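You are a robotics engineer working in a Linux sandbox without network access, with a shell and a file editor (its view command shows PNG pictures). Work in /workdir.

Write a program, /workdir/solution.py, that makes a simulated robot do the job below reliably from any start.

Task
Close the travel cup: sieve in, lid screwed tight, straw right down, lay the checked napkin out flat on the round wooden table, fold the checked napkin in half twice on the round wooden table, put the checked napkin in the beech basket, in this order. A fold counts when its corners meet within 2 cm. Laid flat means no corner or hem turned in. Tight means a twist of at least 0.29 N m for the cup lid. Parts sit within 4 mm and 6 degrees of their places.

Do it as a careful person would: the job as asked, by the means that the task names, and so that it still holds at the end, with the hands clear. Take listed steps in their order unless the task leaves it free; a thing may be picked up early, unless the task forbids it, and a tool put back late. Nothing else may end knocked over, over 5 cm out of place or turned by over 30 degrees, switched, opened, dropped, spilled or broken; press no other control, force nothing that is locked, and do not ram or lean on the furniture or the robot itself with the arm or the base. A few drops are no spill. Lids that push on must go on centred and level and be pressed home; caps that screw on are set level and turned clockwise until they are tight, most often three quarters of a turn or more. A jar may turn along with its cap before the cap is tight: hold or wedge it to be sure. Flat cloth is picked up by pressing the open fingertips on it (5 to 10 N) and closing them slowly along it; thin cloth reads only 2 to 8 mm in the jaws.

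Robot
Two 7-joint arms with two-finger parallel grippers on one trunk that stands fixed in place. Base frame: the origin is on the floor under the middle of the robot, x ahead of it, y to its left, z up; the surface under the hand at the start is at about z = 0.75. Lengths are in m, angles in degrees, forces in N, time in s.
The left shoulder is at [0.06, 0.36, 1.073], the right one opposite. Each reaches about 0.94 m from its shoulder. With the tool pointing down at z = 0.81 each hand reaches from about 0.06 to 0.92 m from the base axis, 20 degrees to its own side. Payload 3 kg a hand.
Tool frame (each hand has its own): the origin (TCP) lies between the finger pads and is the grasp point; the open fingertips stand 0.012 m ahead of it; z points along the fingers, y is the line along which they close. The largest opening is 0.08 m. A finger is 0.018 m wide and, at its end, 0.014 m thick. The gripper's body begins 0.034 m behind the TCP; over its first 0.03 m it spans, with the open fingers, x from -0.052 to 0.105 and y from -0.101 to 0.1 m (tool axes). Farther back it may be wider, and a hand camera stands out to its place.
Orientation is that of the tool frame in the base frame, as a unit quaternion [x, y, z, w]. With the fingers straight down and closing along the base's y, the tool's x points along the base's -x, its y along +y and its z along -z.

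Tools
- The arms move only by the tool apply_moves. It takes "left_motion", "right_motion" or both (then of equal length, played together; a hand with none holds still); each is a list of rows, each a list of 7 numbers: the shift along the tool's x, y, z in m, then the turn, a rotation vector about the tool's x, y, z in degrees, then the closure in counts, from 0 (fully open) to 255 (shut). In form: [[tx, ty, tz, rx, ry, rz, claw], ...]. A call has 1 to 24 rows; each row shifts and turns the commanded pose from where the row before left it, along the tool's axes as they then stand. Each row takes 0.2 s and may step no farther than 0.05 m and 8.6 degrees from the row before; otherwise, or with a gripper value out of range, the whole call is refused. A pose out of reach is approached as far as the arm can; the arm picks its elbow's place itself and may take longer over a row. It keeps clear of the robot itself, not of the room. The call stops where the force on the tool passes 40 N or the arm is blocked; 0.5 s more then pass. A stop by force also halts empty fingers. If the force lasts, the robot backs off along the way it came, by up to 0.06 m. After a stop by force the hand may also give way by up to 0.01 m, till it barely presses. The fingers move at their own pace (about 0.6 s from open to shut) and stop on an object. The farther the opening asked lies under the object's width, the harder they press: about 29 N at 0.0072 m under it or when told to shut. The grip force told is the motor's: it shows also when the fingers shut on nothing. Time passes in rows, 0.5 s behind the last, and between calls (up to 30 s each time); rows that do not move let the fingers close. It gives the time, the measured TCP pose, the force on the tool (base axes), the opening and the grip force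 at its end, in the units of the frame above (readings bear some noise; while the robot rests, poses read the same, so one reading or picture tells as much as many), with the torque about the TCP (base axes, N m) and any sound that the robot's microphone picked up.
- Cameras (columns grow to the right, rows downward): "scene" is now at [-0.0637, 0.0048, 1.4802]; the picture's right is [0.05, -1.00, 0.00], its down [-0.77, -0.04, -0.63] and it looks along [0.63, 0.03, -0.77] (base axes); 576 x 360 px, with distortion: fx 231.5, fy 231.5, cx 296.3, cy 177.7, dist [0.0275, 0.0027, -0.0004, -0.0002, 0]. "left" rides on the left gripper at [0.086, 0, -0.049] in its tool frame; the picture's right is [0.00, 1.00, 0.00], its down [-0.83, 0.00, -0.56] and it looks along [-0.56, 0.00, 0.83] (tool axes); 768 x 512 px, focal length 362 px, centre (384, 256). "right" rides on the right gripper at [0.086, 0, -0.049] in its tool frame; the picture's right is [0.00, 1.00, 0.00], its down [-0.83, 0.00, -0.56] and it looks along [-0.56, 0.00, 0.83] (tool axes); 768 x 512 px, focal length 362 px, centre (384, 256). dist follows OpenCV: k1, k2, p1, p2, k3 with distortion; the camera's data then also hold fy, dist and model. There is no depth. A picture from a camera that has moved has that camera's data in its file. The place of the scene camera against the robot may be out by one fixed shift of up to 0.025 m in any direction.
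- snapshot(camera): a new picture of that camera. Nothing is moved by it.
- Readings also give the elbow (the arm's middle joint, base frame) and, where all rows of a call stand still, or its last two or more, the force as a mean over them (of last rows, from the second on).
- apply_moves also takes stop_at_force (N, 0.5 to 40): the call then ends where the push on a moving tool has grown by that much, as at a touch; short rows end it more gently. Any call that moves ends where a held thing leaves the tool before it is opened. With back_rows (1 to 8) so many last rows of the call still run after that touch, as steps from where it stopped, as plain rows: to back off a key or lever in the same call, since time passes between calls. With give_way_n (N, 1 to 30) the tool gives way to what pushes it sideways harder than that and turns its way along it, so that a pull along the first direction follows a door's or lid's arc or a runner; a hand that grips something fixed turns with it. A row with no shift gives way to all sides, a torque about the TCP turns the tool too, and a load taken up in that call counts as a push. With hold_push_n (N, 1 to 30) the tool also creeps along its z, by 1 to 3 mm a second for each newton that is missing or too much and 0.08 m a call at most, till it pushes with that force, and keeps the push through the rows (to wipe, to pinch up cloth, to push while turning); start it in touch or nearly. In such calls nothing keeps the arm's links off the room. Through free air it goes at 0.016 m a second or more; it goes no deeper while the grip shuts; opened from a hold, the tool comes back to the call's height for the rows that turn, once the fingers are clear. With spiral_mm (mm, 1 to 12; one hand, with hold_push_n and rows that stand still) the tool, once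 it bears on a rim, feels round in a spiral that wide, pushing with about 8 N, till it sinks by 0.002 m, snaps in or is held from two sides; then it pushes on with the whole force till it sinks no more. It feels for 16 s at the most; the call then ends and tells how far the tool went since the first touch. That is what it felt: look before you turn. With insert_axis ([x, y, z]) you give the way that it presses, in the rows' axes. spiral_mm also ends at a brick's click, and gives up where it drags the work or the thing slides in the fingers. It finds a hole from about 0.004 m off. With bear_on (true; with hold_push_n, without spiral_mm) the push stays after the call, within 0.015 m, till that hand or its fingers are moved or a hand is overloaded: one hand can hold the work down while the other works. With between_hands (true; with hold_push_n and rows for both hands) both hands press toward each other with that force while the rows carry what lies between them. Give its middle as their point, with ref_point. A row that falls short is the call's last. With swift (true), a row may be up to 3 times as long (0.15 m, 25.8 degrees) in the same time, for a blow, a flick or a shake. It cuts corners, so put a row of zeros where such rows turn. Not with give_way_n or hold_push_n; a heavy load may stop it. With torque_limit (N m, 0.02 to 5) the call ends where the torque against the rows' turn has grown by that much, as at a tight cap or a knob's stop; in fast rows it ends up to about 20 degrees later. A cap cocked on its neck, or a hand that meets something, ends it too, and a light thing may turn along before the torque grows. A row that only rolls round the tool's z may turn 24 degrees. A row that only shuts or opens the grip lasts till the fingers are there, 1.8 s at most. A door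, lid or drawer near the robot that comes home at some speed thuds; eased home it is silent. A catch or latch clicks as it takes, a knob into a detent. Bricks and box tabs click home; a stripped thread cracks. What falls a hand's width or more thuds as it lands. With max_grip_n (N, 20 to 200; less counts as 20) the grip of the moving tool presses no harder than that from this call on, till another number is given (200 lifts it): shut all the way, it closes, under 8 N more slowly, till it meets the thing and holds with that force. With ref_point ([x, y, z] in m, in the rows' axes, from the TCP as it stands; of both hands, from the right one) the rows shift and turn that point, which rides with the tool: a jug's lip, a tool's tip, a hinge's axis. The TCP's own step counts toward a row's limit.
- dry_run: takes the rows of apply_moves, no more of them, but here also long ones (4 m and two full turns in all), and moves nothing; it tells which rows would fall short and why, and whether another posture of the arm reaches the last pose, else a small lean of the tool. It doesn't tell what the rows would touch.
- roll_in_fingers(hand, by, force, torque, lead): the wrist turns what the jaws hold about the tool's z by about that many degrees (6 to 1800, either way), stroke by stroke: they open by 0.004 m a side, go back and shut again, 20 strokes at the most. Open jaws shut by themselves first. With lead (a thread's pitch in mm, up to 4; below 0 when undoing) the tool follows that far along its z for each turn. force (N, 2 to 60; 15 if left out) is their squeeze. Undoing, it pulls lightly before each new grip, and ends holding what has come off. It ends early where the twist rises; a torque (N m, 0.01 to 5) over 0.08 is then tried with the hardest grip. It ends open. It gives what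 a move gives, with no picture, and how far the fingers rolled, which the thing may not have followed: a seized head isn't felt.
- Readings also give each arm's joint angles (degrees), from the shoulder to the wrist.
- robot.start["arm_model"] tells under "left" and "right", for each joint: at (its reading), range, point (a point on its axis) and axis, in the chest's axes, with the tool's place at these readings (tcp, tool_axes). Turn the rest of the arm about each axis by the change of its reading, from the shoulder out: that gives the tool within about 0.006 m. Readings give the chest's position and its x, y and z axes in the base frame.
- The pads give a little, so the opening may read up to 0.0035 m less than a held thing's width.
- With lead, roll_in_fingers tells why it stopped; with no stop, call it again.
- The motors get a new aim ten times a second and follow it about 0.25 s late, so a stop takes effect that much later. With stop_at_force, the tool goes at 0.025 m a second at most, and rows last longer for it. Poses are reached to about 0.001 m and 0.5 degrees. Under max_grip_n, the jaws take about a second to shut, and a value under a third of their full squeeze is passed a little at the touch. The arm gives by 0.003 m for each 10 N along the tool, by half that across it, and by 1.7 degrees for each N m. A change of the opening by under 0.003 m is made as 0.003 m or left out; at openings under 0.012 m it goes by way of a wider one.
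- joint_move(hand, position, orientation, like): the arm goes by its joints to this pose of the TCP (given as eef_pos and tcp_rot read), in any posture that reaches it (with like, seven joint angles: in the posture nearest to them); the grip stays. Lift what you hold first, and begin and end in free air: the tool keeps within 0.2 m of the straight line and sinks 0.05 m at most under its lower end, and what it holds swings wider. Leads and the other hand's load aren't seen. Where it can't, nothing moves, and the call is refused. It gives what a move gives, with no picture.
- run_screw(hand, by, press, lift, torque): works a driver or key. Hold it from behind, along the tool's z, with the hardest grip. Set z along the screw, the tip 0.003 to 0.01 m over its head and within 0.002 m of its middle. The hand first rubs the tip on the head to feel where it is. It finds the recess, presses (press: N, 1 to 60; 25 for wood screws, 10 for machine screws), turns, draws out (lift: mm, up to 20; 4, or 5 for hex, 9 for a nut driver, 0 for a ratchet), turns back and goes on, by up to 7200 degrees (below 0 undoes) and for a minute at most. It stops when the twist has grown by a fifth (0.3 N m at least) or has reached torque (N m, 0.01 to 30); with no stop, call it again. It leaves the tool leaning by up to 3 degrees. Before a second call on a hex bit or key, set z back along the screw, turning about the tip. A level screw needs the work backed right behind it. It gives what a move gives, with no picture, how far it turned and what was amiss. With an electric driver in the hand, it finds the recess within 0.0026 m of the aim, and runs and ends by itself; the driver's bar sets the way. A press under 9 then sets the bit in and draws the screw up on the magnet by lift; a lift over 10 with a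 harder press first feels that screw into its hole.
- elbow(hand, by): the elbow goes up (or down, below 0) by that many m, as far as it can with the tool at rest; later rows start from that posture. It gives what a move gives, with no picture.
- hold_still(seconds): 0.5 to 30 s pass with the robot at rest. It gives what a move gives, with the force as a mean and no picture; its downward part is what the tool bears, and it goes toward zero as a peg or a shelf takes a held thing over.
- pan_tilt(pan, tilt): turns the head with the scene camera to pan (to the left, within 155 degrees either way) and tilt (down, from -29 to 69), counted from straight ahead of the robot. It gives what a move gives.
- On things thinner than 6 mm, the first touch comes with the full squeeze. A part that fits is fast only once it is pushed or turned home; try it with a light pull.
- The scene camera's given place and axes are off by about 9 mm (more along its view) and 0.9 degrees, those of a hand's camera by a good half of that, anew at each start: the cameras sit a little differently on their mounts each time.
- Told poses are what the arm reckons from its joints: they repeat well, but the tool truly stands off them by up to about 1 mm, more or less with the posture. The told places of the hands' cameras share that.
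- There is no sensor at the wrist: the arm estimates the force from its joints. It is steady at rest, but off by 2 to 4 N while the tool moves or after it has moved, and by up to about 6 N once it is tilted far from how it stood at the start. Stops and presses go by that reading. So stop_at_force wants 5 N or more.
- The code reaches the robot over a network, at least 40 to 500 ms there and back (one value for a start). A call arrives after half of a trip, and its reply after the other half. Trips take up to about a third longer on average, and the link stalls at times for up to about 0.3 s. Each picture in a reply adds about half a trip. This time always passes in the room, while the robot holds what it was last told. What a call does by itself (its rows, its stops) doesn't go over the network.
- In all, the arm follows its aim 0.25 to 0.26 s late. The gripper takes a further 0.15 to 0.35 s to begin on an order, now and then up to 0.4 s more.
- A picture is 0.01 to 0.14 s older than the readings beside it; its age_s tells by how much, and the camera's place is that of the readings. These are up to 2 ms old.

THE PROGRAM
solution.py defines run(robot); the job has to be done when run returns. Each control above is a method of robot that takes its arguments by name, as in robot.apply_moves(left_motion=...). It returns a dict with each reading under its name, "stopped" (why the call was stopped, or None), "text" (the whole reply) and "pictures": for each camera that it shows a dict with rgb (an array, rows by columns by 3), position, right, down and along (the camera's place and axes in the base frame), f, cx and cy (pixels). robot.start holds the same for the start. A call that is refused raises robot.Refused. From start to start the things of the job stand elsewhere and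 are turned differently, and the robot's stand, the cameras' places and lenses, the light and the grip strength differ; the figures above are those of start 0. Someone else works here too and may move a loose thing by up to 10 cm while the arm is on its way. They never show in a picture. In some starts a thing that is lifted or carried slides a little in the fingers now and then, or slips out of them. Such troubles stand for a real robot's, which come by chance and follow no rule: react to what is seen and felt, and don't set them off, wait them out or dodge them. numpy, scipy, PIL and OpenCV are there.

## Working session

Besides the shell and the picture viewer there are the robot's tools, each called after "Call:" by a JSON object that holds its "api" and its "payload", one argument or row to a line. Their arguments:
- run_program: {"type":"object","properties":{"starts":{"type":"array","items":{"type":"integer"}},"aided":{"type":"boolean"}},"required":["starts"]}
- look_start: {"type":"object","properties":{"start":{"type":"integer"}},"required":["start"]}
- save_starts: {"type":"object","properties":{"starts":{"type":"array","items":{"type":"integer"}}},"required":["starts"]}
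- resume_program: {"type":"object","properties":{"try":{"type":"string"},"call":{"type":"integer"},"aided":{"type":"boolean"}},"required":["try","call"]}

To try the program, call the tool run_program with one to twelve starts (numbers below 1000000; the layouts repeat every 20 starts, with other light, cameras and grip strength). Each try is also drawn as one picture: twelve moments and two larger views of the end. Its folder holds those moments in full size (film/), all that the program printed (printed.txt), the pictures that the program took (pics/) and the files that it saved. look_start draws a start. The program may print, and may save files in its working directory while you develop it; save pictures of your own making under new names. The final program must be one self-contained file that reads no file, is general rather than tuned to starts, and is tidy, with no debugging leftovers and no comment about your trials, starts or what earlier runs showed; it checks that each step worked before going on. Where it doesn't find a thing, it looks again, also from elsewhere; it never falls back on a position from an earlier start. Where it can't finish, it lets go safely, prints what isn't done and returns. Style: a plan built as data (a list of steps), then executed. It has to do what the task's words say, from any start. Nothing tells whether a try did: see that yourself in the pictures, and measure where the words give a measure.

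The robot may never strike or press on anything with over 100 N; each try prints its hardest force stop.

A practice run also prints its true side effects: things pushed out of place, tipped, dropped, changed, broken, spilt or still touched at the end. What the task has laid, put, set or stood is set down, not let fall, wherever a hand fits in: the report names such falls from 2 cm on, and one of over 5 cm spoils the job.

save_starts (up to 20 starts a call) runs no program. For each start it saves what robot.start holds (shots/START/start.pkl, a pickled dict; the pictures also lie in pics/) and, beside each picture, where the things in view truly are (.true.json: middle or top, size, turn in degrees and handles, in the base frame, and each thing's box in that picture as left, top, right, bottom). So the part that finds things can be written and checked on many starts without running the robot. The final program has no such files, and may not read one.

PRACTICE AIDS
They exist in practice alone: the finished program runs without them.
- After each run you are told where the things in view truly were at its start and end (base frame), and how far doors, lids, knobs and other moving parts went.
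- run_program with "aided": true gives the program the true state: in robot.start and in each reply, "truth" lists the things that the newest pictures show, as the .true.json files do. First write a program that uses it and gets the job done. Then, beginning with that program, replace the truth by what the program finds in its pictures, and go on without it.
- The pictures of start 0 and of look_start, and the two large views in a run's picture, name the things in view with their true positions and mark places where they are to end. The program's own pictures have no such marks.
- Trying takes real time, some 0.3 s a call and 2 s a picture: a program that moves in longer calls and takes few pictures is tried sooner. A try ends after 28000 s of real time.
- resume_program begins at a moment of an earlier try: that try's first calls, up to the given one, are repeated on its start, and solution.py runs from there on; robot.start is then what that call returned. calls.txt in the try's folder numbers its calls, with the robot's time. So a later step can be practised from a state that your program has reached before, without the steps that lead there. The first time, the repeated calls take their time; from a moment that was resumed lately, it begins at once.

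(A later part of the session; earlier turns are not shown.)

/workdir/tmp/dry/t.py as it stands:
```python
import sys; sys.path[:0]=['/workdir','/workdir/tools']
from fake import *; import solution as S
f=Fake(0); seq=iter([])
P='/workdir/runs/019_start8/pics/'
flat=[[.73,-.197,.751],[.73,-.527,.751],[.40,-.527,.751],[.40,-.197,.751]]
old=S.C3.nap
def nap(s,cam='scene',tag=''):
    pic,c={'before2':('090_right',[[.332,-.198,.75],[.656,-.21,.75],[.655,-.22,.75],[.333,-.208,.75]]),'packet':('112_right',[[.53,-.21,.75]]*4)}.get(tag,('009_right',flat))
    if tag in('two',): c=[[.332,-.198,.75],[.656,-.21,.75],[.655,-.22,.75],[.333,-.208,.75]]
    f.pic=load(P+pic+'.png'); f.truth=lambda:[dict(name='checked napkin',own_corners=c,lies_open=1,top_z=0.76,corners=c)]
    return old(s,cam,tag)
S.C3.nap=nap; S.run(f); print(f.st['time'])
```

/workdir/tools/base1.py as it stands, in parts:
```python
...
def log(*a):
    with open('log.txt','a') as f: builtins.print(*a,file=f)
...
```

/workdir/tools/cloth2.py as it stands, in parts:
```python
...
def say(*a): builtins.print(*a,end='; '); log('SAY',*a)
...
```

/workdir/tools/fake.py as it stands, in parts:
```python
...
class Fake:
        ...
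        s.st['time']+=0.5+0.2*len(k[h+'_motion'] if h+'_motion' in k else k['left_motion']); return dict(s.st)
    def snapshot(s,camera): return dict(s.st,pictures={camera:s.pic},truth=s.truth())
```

Call:
{"api": "run_program", "payload": {
  "starts": [0,2,1,5,3,6,9,8,4,10,14,15],
  "aided": true
}}

```text
start 0: the program crashed; ended at 4 s after 3 calls; force stops 0; side effects: none; picture: runs/020_start0/film.png
truly, at the start (base frame, m): travel cup middle [0.611, -0.141, 0.814], turned -90.0 degrees; pip sieve middle [0.708, -0.143, 0.773], turned -90.0 degrees; drinking straw middle [0.711, -0.056, 0.849], turned -90.0 degrees; cup lid middle [0.611, -0.054, 0.774], turned -90.0 degrees; checked napkin middle [0.548, -0.379, 0.767], its own corners [[0.65, -0.32, 0.752], [0.642, -0.41, 0.751], [0.563, -0.534, 0.751], [0.457, -0.339, 0.752]], 32% lying open; round wooden table top [0.833, -0.381, 0.75], turned -90.0 degrees; beech basket inside top [0.651, -0.656, 0.755], turned -90.0 degrees; cup tray middle [0.656, -0.101, 0.772], turned -90.0 degrees
truly, at the end (base frame, m): travel cup middle [0.611, -0.141, 0.814], turned -90.0 degrees; pip sieve middle [0.708, -0.143, 0.773], turned -90.0 degrees; drinking straw middle [0.711, -0.056, 0.849], turned -90.0 degrees; cup lid middle [0.611, -0.054, 0.774], turned -90.0 degrees; checked napkin middle [0.548, -0.379, 0.767], its own corners [[0.65, -0.32, 0.752], [0.642, -0.41, 0.751], [0.563, -0.534, 0.751], [0.457, -0.339, 0.752]], 32% lying open; round wooden table top [0.833, -0.381, 0.75], turned -90.0 degrees; beech basket inside top [0.651, -0.656, 0.755], turned -90.0 degrees; cup tray middle [0.656, -0.101, 0.772], turned -90.0 degrees
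Traceback (most recent call last):
  File "solution.py", line 380, in run
    b.scan()
    ~~~~~~^^
  File "solution.py", line 299, in scan
    s.go('right',look(at(*tgt),dist,az,t*u(az)[:2],15),dict(n=2)); s.nap('right','cal')
                                                                   ~~~~~^^^^^^^^^^^^^^^
  File "solution.py", line 289, in nap
    with open('snaps.jsonl','a') as f: f.write(json.dumps(dict(cam=cam,tag=tag,truth=r['truth'],t=r['time'],pos=list(map(float,r['pictures'][cam]['position'])),**{k:r[k] for k in r if k.endswith(('eef_pos','tcp_rot','width'))}),default=lambda a:np.array(a).tolist())+'\n')
                                                                                                  ~^^^^^^^^
KeyError: 'time'

start 2: the program crashed; ended at 4 s after 3 calls; force stops 0; side effects: none; picture: runs/020_start2/film.png
truly, at the start (base frame, m): travel cup middle [0.611, -0.141, 0.814], turned -90.0 degrees; pip sieve middle [0.708, -0.143, 0.773], turned -90.0 degrees; drinking straw middle [0.711, -0.056, 0.849], turned -90.0 degrees; cup lid middle [0.611, -0.054, 0.774], turned -90.0 degrees; checked napkin middle [0.548, -0.379, 0.767], its own corners [[0.65, -0.32, 0.752], [0.642, -0.41, 0.751], [0.563, -0.534, 0.751], [0.457, -0.339, 0.752]], 32% lying open; round wooden table top [0.833, -0.381, 0.75], turned -90.0 degrees; beech basket inside top [0.651, -0.656, 0.755], turned -90.0 degrees; cup tray middle [0.656, -0.101, 0.772], turned -90.0 degrees
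truly, at the end (base frame, m): travel cup middle [0.611, -0.141, 0.814], turned -90.0 degrees; pip sieve middle [0.708, -0.143, 0.773], turned -90.0 degrees; drinking straw middle [0.711, -0.056, 0.849], turned -90.0 degrees; cup lid middle [0.611, -0.054, 0.774], turned -90.0 degrees; checked napkin middle [0.548, -0.379, 0.767], its own corners [[0.65, -0.32, 0.752], [0.642, -0.41, 0.751], [0.563, -0.534, 0.751], [0.457, -0.339, 0.752]], 32% lying open; round wooden table top [0.833, -0.381, 0.75], turned -90.0 degrees; beech basket inside top [0.651, -0.656, 0.755], turned -90.0 degrees; cup tray middle [0.656, -0.101, 0.772], turned -90.0 degrees
Traceback (most recent call last):
  File "solution.py", line 380, in run
    b.scan()
    ~~~~~~^^
  File "solution.py", line 299, in scan
    s.go('right',look(at(*tgt),dist,az,t*u(az)[:2],15),dict(n=2)); s.nap('right','cal')
                                                                   ~~~~~^^^^^^^^^^^^^^^
  File "solution.py", line 289, in nap
    with open('snaps.jsonl','a') as f: f.write(json.dumps(dict(cam=cam,tag=tag,truth=r['truth'],t=r['time'],pos=list(map(float,r['pictures'][cam]['position'])),**{k:r[k] for k in r if k.endswith(('eef_pos','tcp_rot','width'))}),default=lambda a:np.array(a).tolist())+'\n')
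                                                                                                  ~^^^^^^^^
KeyError: 'time'

start 1: the program crashed; ended at 4 s after 3 calls; force stops 0; side effects: none; picture: runs/020_start1/film.png
truly, at the start (base frame, m): travel cup middle [0.661, -0.041, 0.814], turned -90.0 degrees; pip sieve middle [0.758, -0.043, 0.773], turned -90.0 degrees; drinking straw middle [0.761, 0.044, 0.849], turned -90.0 degrees; cup lid middle [0.661, 0.046, 0.774], turned -90.0 degrees; checked napkin middle [0.598, -0.279, 0.767], its own corners [[0.7, -0.22, 0.752], [0.692, -0.31, 0.751], [0.613, -0.434, 0.751], [0.507, -0.239, 0.752]], 32% lying open; round wooden table top [0.883, -0.281, 0.75], turned -90.0 degrees; beech basket inside top [0.701, -0.556, 0.755], turned -90.0 degrees; cup tray middle [0.706, -0.001, 0.772], turned -90.0 degrees
truly, at the end (base frame, m): travel cup middle [0.661, -0.041, 0.814], turned -90.0 degrees; pip sieve middle [0.758, -0.043, 0.773], turned -90.0 degrees; drinking straw middle [0.761, 0.044, 0.849], turned -90.0 degrees; cup lid middle [0.661, 0.046, 0.774], turned -90.0 degrees; checked napkin middle [0.598, -0.279, 0.767], its own corners [[0.7, -0.22, 0.752], [0.692, -0.31, 0.751], [0.613, -0.434, 0.751], [0.507, -0.239, 0.752]], 32% lying open; round wooden table top [0.883, -0.281, 0.75], turned -90.0 degrees; beech basket inside top [0.701, -0.556, 0.755], turned -90.0 degrees; cup tray middle [0.706, -0.001, 0.772], turned -90.0 degrees
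Traceback (most recent call last):
  File "solution.py", line 380, in run
    b.scan()
    ~~~~~~^^
  File "solution.py", line 299, in scan
    s.go('right',look(at(*tgt),dist,az,t*u(az)[:2],15),dict(n=2)); s.nap('right','cal')
                                                                   ~~~~~^^^^^^^^^^^^^^^
  File "solution.py", line 289, in nap
    with open('snaps.jsonl','a') as f: f.write(json.dumps(dict(cam=cam,tag=tag,truth=r['truth'],t=r['time'],pos=list(map(float,r['pictures'][cam]['position'])),**{k:r[k] for k in r if k.endswith(('eef_pos','tcp_rot','width'))}),default=lambda a:np.array(a).tolist())+'\n')
                                                                                                  ~^^^^^^^^
KeyError: 'time'

start 5: the program crashed; ended at 5 s after 3 calls; force stops 0; side effects: none; picture: runs/020_start5/film.png
truly, at the start (base frame, m): travel cup middle [0.661, -0.191, 0.814], turned -90.0 degrees; pip sieve middle [0.758, -0.193, 0.773], turned -90.0 degrees; drinking straw middle [0.761, -0.106, 0.849], turned -90.0 degrees; cup lid middle [0.661, -0.104, 0.774], turned -90.0 degrees; checked napkin middle [0.598, -0.429, 0.767], its own corners [[0.7, -0.37, 0.752], [0.692, -0.46, 0.751], [0.613, -0.584, 0.751], [0.507, -0.389, 0.752]], 32% lying open; round wooden table top [0.883, -0.431, 0.75], turned -90.0 degrees; beech basket inside top [0.701, -0.706, 0.755], turned -90.0 degrees
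truly, at the end (base frame, m): travel cup middle [0.661, -0.191, 0.814], turned -90.0 degrees; pip sieve middle [0.758, -0.193, 0.773], turned -90.0 degrees; drinking straw middle [0.761, -0.106, 0.849], turned -90.0 degrees; cup lid middle [0.661, -0.104, 0.774], turned -90.0 degrees; checked napkin middle [0.598, -0.429, 0.767], its own corners [[0.7, -0.37, 0.752], [0.692, -0.46, 0.751], [0.613, -0.584, 0.751], [0.507, -0.389, 0.752]], 32% lying open; round wooden table top [0.883, -0.431, 0.75], turned -90.0 degrees; beech basket inside top [0.701, -0.706, 0.755], turned -90.0 degrees; cup tray middle [0.706, -0.151, 0.772], turned -90.0 degrees
Traceback (most recent call last):
  File "solution.py", line 380, in run
    b.scan()
    ~~~~~~^^
  File "solution.py", line 299, in scan
    s.go('right',look(at(*tgt),dist,az,t*u(az)[:2],15),dict(n=2)); s.nap('right','cal')
                                                                   ~~~~~^^^^^^^^^^^^^^^
  File "solution.py", line 289, in nap
    with open('snaps.jsonl','a') as f: f.write(json.dumps(dict(cam=cam,tag=tag,truth=r['truth'],t=r['time'],pos=list(map(float,r['pictures'][cam]['position'])),**{k:r[k] for k in r if k.endswith(('eef_pos','tcp_rot','width'))}),default=lambda a:np.array(a).tolist())+'\n')
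                                                                                                  ~^^^^^^^^
KeyError: 'time'

start 3: the program crashed; ended at 5 s after 3 calls; force stops 0; side effects: none; picture: runs/020_start3/film.png
truly, at the start (base frame, m): travel cup middle [0.611, -0.141, 0.814], turned -90.0 degrees; pip sieve middle [0.708, -0.143, 0.773], turned -90.0 degrees; drinking straw middle [0.711, -0.056, 0.849], turned -90.0 degrees; cup lid middle [0.611, -0.054, 0.774], turned -90.0 degrees; checked napkin middle [0.548, -0.379, 0.767], its own corners [[0.65, -0.32, 0.752], [0.642, -0.41, 0.751], [0.563, -0.534, 0.751], [0.457, -0.339, 0.752]], 32% lying open; round wooden table top [0.833, -0.381, 0.75], turned -90.0 degrees; beech basket inside top [0.651, -0.656, 0.755], turned -90.0 degrees; cup tray middle [0.656, -0.101, 0.772], turned -90.0 degrees
truly, at the end (base frame, m): travel cup middle [0.611, -0.141, 0.814], turned -90.0 degrees; pip sieve middle [0.708, -0.143, 0.773], turned -90.0 degrees; drinking straw middle [0.711, -0.056, 0.849], turned -90.0 degrees; cup lid middle [0.611, -0.054, 0.774], turned -90.0 degrees; checked napkin middle [0.548, -0.379, 0.767], its own corners [[0.65, -0.32, 0.752], [0.642, -0.41, 0.751], [0.563, -0.534, 0.751], [0.457, -0.339, 0.752]], 32% lying open; round wooden table top [0.833, -0.381, 0.75], turned -90.0 degrees; beech basket inside top [0.651, -0.656, 0.755], turned -90.0 degrees; cup tray middle [0.656, -0.101, 0.772], turned -90.0 degrees
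Traceback (most recent call last):
  File "solution.py", line 380, in run
    b.scan()
    ~~~~~~^^
  File "solution.py", line 299, in scan
    s.go('right',look(at(*tgt),dist,az,t*u(az)[:2],15),dict(n=2)); s.nap('right','cal')
                                                                   ~~~~~^^^^^^^^^^^^^^^
  File "solution.py", line 289, in nap
    with open('snaps.jsonl','a') as f: f.write(json.dumps(dict(cam=cam,tag=tag,truth=r['truth'],t=r['time'],pos=list(map(float,r['pictures'][cam]['position'])),**{k:r[k] for k in r if k.endswith(('eef_pos','tcp_rot','width'))}),default=lambda a:np.array(a).tolist())+'\n')
                                                                                                  ~^^^^^^^^
KeyError: 'time'

start 6: the program crashed; ended at 4 s after 3 calls; force stops 0; side effects: none; picture: runs/020_start6/film.png
truly, at the start (base frame, m): travel cup middle [0.611, -0.141, 0.814], turned -90.0 degrees; pip sieve middle [0.708, -0.143, 0.773], turned -90.0 degrees; drinking straw middle [0.711, -0.056, 0.849], turned -90.0 degrees; cup lid middle [0.611, -0.054, 0.774], turned -90.0 degrees; checked napkin middle [0.548, -0.379, 0.767], its own corners [[0.65, -0.32, 0.752], [0.642, -0.41, 0.751], [0.563, -0.534, 0.751], [0.457, -0.339, 0.752]], 32% lying open; round wooden table top [0.833, -0.381, 0.75], turned -90.0 degrees; beech basket inside top [0.651, -0.656, 0.755], turned -90.0 degrees; cup tray middle [0.656, -0.101, 0.772], turned -90.0 degrees
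truly, at the end (base frame, m): travel cup middle [0.611, -0.141, 0.814], turned -90.0 degrees; pip sieve middle [0.708, -0.143, 0.773], turned -90.0 degrees; drinking straw middle [0.711, -0.056, 0.849], turned -90.0 degrees; cup lid middle [0.611, -0.054, 0.774], turned -90.0 degrees; checked napkin middle [0.548, -0.379, 0.767], its own corners [[0.65, -0.32, 0.752], [0.642, -0.41, 0.751], [0.563, -0.534, 0.751], [0.457, -0.339, 0.752]], 32% lying open; round wooden table top [0.833, -0.381, 0.75], turned -90.0 degrees; beech basket inside top [0.651, -0.656, 0.755], turned -90.0 degrees; cup tray middle [0.656, -0.101, 0.772], turned -90.0 degrees
Traceback (most recent call last):
  File "solution.py", line 380, in run
    b.scan()
    ~~~~~~^^
  File "solution.py", line 299, in scan
    s.go('right',look(at(*tgt),dist,az,t*u(az)[:2],15),dict(n=2)); s.nap('right','cal')
                                                                   ~~~~~^^^^^^^^^^^^^^^
  File "solution.py", line 289, in nap
    with open('snaps.jsonl','a') as f: f.write(json.dumps(dict(cam=cam,tag=tag,truth=r['truth'],t=r['time'],pos=list(map(float,r['pictures'][cam]['position'])),**{k:r[k] for k in r if k.endswith(('eef_pos','tcp_rot','width'))}),default=lambda a:np.array(a).tolist())+'\n')
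                                                                                                  ~^^^^^^^^
KeyError: 'time'

start 9: the program crashed; ended at 4 s after 3 calls; force stops 0; side effects: none; picture: runs/020_start9/film.png
truly, at the start (base frame, m): travel cup middle [0.661, -0.091, 0.814], turned -90.0 degrees; pip sieve middle [0.758, -0.093, 0.773], turned -90.0 degrees; drinking straw middle [0.761, -0.006, 0.849], turned -90.0 degrees; cup lid middle [0.661, -0.004, 0.774], turned -90.0 degrees; checked napkin middle [0.598, -0.329, 0.767], its own corners [[0.7, -0.27, 0.752], [0.692, -0.36, 0.751], [0.613, -0.484, 0.751], [0.507, -0.289, 0.752]], 32% lying open; round wooden table top [0.883, -0.331, 0.75], turned -90.0 degrees; beech basket inside top [0.701, -0.606, 0.755], turned -90.0 degrees
truly, at the end (base frame, m): travel cup middle [0.661, -0.091, 0.814], turned -90.0 degrees; pip sieve middle [0.758, -0.093, 0.773], turned -90.0 degrees; drinking straw middle [0.761, -0.006, 0.849], turned -90.0 degrees; cup lid middle [0.661, -0.004, 0.774], turned -90.0 degrees; checked napkin middle [0.598, -0.329, 0.767], its own corners [[0.7, -0.27, 0.752], [0.692, -0.36, 0.751], [0.613, -0.484, 0.751], [0.507, -0.289, 0.752]], 32% lying open; round wooden table top [0.883, -0.331, 0.75], turned -90.0 degrees; beech basket inside top [0.701, -0.606, 0.755], turned -90.0 degrees; cup tray middle [0.706, -0.051, 0.772], turned -90.0 degrees
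Traceback (most recent call last):
  File "solution.py", line 380, in run
    b.scan()
    ~~~~~~^^
  File "solution.py", line 299, in scan
    s.go('right',look(at(*tgt),dist,az,t*u(az)[:2],15),dict(n=2)); s.nap('right','cal')
                                                                   ~~~~~^^^^^^^^^^^^^^^
  File "solution.py", line 289, in nap
    with open('snaps.jsonl','a') as f: f.write(json.dumps(dict(cam=cam,tag=tag,truth=r['truth'],t=r['time'],pos=list(map(float,r['pictures'][cam]['position'])),**{k:r[k] for k in r if k.endswith(('eef_pos','tcp_rot','width'))}),default=lambda a:np.array(a).tolist())+'\n')
                                                                                                  ~^^^^^^^^
KeyError: 'time'

start 8: the program crashed; ended at 6 s after 3 calls; force stops 0; side effects: none; picture: runs/020_start8/film.png
truly, at the start (base frame, m): travel cup middle [0.611, -0.141, 0.814], turned -90.0 degrees; pip sieve middle [0.708, -0.143, 0.773], turned -90.0 degrees; drinking straw middle [0.711, -0.056, 0.849], turned -90.0 degrees; cup lid middle [0.611, -0.054, 0.774], turned -90.0 degrees; checked napkin middle [0.548, -0.379, 0.767], its own corners [[0.65, -0.32, 0.752], [0.642, -0.41, 0.751], [0.563, -0.534, 0.751], [0.457, -0.339, 0.752]], 32% lying open; round wooden table top [0.833, -0.381, 0.75], turned -90.0 degrees; beech basket inside top [0.651, -0.656, 0.755], turned -90.0 degrees; cup tray middle [0.656, -0.101, 0.772], turned -90.0 degrees
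truly, at the end (base frame, m): travel cup middle [0.611, -0.141, 0.814], turned -90.0 degrees; pip sieve middle [0.708, -0.143, 0.773], turned -90.0 degrees; drinking straw middle [0.711, -0.056, 0.849], turned -90.0 degrees; cup lid middle [0.611, -0.054, 0.774], turned -90.0 degrees; checked napkin middle [0.548, -0.379, 0.767], its own corners [[0.65, -0.32, 0.752], [0.642, -0.41, 0.751], [0.563, -0.534, 0.751], [0.457, -0.339, 0.752]], 32% lying open; round wooden table top [0.833, -0.381, 0.75], turned -90.0 degrees; beech basket inside top [0.651, -0.656, 0.755], turned -90.0 degrees; cup tray middle [0.656, -0.101, 0.772], turned -90.0 degrees
Traceback (most recent call last):
  File "solution.py", line 380, in run
    b.scan()
    ~~~~~~^^
  File "solution.py", line 299, in scan
    s.go('right',look(at(*tgt),dist,az,t*u(az)[:2],15),dict(n=2)); s.nap('right','cal')
                                                                   ~~~~~^^^^^^^^^^^^^^^
  File "solution.py", line 289, in nap
    with open('snaps.jsonl','a') as f: f.write(json.dumps(dict(cam=cam,tag=tag,truth=r['truth'],t=r['time'],pos=list(map(float,r['pictures'][cam]['position'])),**{k:r[k] for k in r if k.endswith(('eef_pos','tcp_rot','width'))}),default=lambda a:np.array(a).tolist())+'\n')
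                                                                                                  ~^^^^^^^^
KeyError: 'time'

start 4: the program crashed; ended at 6 s after 3 calls; force stops 0; side effects: none; picture: runs/020_start4/film.png
truly, at the start (base frame, m): travel cup middle [0.611, -0.091, 0.814], turned -90.0 degrees; pip sieve middle [0.708, -0.093, 0.773], turned -90.0 degrees; drinking straw middle [0.711, -0.006, 0.849], turned -90.0 degrees; cup lid middle [0.611, -0.004, 0.774], turned -90.0 degrees; checked napkin middle [0.548, -0.329, 0.767], its own corners [[0.65, -0.27, 0.752], [0.642, -0.36, 0.751], [0.563, -0.484, 0.751], [0.457, -0.289, 0.752]], 32% lying open; round wooden table top [0.833, -0.331, 0.75], turned -90.0 degrees; beech basket inside top [0.651, -0.606, 0.755], turned -90.0 degrees
truly, at the end (base frame, m): travel cup middle [0.611, -0.091, 0.814], turned -90.0 degrees; pip sieve middle [0.708, -0.093, 0.773], turned -90.0 degrees; drinking straw middle [0.711, -0.006, 0.849], turned -90.0 degrees; cup lid middle [0.611, -0.004, 0.774], turned -90.0 degrees; checked napkin middle [0.548, -0.329, 0.767], its own corners [[0.65, -0.27, 0.752], [0.642, -0.36, 0.751], [0.563, -0.484, 0.751], [0.457, -0.289, 0.752]], 32% lying open; round wooden table top [0.833, -0.331, 0.75], turned -90.0 degrees; beech basket inside top [0.651, -0.606, 0.755], turned -90.0 degrees; cup tray middle [0.656, -0.051, 0.772], turned -90.0 degrees
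Traceback (most recent call last):
  File "solution.py", line 380, in run
    b.scan()
    ~~~~~~^^
  File "solution.py", line 299, in scan
    s.go('right',look(at(*tgt),dist,az,t*u(az)[:2],15),dict(n=2)); s.nap('right','cal')
                                                                   ~~~~~^^^^^^^^^^^^^^^
  File "solution.py", line 289, in nap
    with open('snaps.jsonl','a') as f: f.write(json.dumps(dict(cam=cam,tag=tag,truth=r['truth'],t=r['time'],pos=list(map(float,r['pictures'][cam]['position'])),**{k:r[k] for k in r if k.endswith(('eef_pos','tcp_rot','width'))}),default=lambda a:np.array(a).tolist())+'\n')
                                                                                                  ~^^^^^^^^
KeyError: 'time'

start 10: the program crashed; ended at 4 s after 3 calls; force stops 0; side effects: none; picture: runs/020_start10/film.png
truly, at the start (base frame, m): travel cup middle [0.511, -0.041, 0.814], turned -90.0 degrees; pip sieve middle [0.608, -0.043, 0.773], turned -90.0 degrees; drinking straw middle [0.611, 0.044, 0.849], turned -90.0 degrees; cup lid middle [0.511, 0.046, 0.774], turned -90.0 degrees; checked napkin middle [0.448, -0.279, 0.767], its own corners [[0.55, -0.22, 0.752], [0.542, -0.31, 0.751], [0.463, -0.434, 0.751], [0.357, -0.239, 0.752]], 32% lying open; round wooden table top [0.733, -0.281, 0.75], turned -90.0 degrees; beech basket inside top [0.551, -0.556, 0.755], turned -90.0 degrees; cup tray middle [0.556, -0.001, 0.772], turned -90.0 degrees
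truly, at the end (base frame, m): travel cup middle [0.511, -0.041, 0.814], turned -90.0 degrees; pip sieve middle [0.608, -0.043, 0.773], turned -90.0 degrees; drinking straw middle [0.611, 0.044, 0.849], turned -90.0 degrees; cup lid middle [0.511, 0.046, 0.774], turned -90.0 degrees; checked napkin middle [0.448, -0.279, 0.767], its own corners [[0.55, -0.22, 0.752], [0.542, -0.31, 0.751], [0.463, -0.434, 0.751], [0.357, -0.239, 0.752]], 32% lying open; round wooden table top [0.733, -0.281, 0.75], turned -90.0 degrees; beech basket inside top [0.551, -0.556, 0.755], turned -90.0 degrees; cup tray middle [0.556, -0.001, 0.772], turned -90.0 degrees
Traceback (most recent call last):
  File "solution.py", line 380, in run
    b.scan()
    ~~~~~~^^
  File "solution.py", line 299, in scan
    s.go('right',look(at(*tgt),dist,az,t*u(az)[:2],15),dict(n=2)); s.nap('right','cal')
                                                                   ~~~~~^^^^^^^^^^^^^^^
  File "solution.py", line 289, in nap
    with open('snaps.jsonl','a') as f: f.write(json.dumps(dict(cam=cam,tag=tag,truth=r['truth'],t=r['time'],pos=list(map(float,r['pictures'][cam]['position'])),**{k:r[k] for k in r if k.endswith(('eef_pos','tcp_rot','width'))}),default=lambda a:np.array(a).tolist())+'\n')
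                                                                                                  ~^^^^^^^^
KeyError: 'time'

start 14: the program crashed; ended at 6 s after 3 calls; force stops 0; side effects: none; picture: runs/020_start14/film.png
truly, at the start (base frame, m): travel cup middle [0.611, -0.141, 0.814], turned -90.0 degrees; pip sieve middle [0.708, -0.143, 0.773], turned -90.0 degrees; drinking straw middle [0.711, -0.056, 0.849], turned -90.0 degrees; cup lid middle [0.611, -0.054, 0.774], turned -90.0 degrees; checked napkin middle [0.548, -0.379, 0.767], its own corners [[0.65, -0.32, 0.752], [0.642, -0.41, 0.751], [0.563, -0.534, 0.751], [0.457, -0.339, 0.752]], 32% lying open; round wooden table top [0.833, -0.381, 0.75], turned -90.0 degrees; beech basket inside top [0.651, -0.656, 0.755], turned -90.0 degrees; cup tray middle [0.656, -0.101, 0.772], turned -90.0 degrees
truly, at the end (base frame, m): travel cup middle [0.611, -0.141, 0.814], turned -90.0 degrees; pip sieve middle [0.708, -0.143, 0.773], turned -90.0 degrees; drinking straw middle [0.711, -0.056, 0.849], turned -90.0 degrees; cup lid middle [0.611, -0.054, 0.774], turned -90.0 degrees; checked napkin middle [0.548, -0.379, 0.767], its own corners [[0.65, -0.32, 0.752], [0.642, -0.41, 0.751], [0.563, -0.534, 0.751], [0.457, -0.339, 0.752]], 32% lying open; round wooden table top [0.833, -0.381, 0.75], turned -90.0 degrees; beech basket inside top [0.651, -0.656, 0.755], turned -90.0 degrees; cup tray middle [0.656, -0.101, 0.772], turned -90.0 degrees
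Traceback (most recent call last):
  File "solution.py", line 380, in run
    b.scan()
    ~~~~~~^^
  File "solution.py", line 299, in scan
    s.go('right',look(at(*tgt),dist,az,t*u(az)[:2],15),dict(n=2)); s.nap('right','cal')
                                                                   ~~~~~^^^^^^^^^^^^^^^
  File "solution.py", line 289, in nap
    with open('snaps.jsonl','a') as f: f.write(json.dumps(dict(cam=cam,tag=tag,truth=r['truth'],t=r['time'],pos=list(map(float,r['pictures'][cam]['position'])),**{k:r[k] for k in r if k.endswith(('eef_pos','tcp_rot','width'))}),default=lambda a:np.array(a).tolist())+'\n')
                                                                                                  ~^^^^^^^^
KeyError: 'time'

start 15: the program crashed; ended at 4 s after 3 calls; force stops 0; side effects: none; picture: runs/020_start15/film.png
truly, at the start (base frame, m): travel cup middle [0.711, -0.141, 0.814], turned -90.0 degrees; pip sieve middle [0.808, -0.143, 0.773], turned -90.0 degrees; drinking straw middle [0.811, -0.056, 0.849], turned -90.0 degrees; cup lid middle [0.711, -0.054, 0.774], turned -90.0 degrees; checked napkin middle [0.648, -0.379, 0.767], its own corners [[0.75, -0.32, 0.752], [0.742, -0.41, 0.751], [0.663, -0.534, 0.751], [0.557, -0.339, 0.752]], 32% lying open; round wooden table top [0.933, -0.381, 0.75], turned -90.0 degrees; beech basket inside top [0.751, -0.656, 0.755], turned -90.0 degrees; cup tray middle [0.756, -0.101, 0.772], turned -90.0 degrees; blue striped towel middle [0.505, 0.299, 0.619], its own corners [[0.395, 0.35, 0.601], [0.428, 0.234, 0.601], [0.59, 0.3, 0.638], [0.619, 0.356, 0.603]], 25% lying open
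truly, at the end (base frame, m): travel cup middle [0.711, -0.141, 0.814], turned -90.0 degrees; pip sieve middle [0.808, -0.143, 0.773], turned -90.0 degrees; drinking straw middle [0.811, -0.056, 0.849], turned -90.0 degrees; cup lid middle [0.711, -0.054, 0.774], turned -90.0 degrees; checked napkin middle [0.648, -0.379, 0.767], its own corners [[0.75, -0.32, 0.752], [0.742, -0.41, 0.751], [0.663, -0.534, 0.751], [0.557, -0.339, 0.752]], 32% lying open; round wooden table top [0.933, -0.381, 0.75], turned -90.0 degrees; beech basket inside top [0.751, -0.656, 0.755], turned -90.0 degrees; cup tray middle [0.756, -0.101, 0.772], turned -90.0 degrees
Traceback (most recent call last):
  File "solution.py", line 380, in run
    b.scan()
    ~~~~~~^^
  File "solution.py", line 299, in scan
    s.go('right',look(at(*tgt),dist,az,t*u(az)[:2],15),dict(n=2)); s.nap('right','cal')
                                                                   ~~~~~^^^^^^^^^^^^^^^
  File "solution.py", line 289, in nap
    with open('snaps.jsonl','a') as f: f.write(json.dumps(dict(cam=cam,tag=tag,truth=r['truth'],t=r['time'],pos=list(map(float,r['pictures'][cam]['position'])),**{k:r[k] for k in r if k.endswith(('eef_pos','tcp_rot','width'))}),default=lambda a:np.array(a).tolist())+'\n')
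                                                                                                  ~^^^^^^^^
KeyError: 'time'
```

```bash
cd /workdir; sed -i "s/t=r\['time'\]/t=s.last['time']/; s/\*\*{k:r\[k\] for k in r if k.endswith/**{k:s.last[k] for k in s.last if k.endswith/" tools/cloth3.py
sed -i "s/def snapshot(s,camera): return dict(s.st,pictures/def snapshot(s,camera): return dict(text='',pictures/" tools/fake.py
cat >> tmp/e18.py <<'EOF'
    except Exception as e:
        import traceback; log(traceback.format_exc()); say('CRASH',repr(e)[:80])
EOF
cat tools/base1.py tools/cloth1.py tools/cloth2.py tools/cloth3.py tmp/e18.py > solution.py; cd tmp/dry; python3 t.py | cut -c700-1000
```

```text
 [[0,0],[0,0],[0,0],[0,0]]; weak 0.002 0.1; four 0.002 0.1; hang [[277,85,-253],[277,-245,-253],[-53,-245,-253],[-53,85,-253]]; BASKET M 467 [[165,165],[165,-165],[-165,-165],[-165,165]] [565,-362,751] 0.76; 217.9000000000001
```

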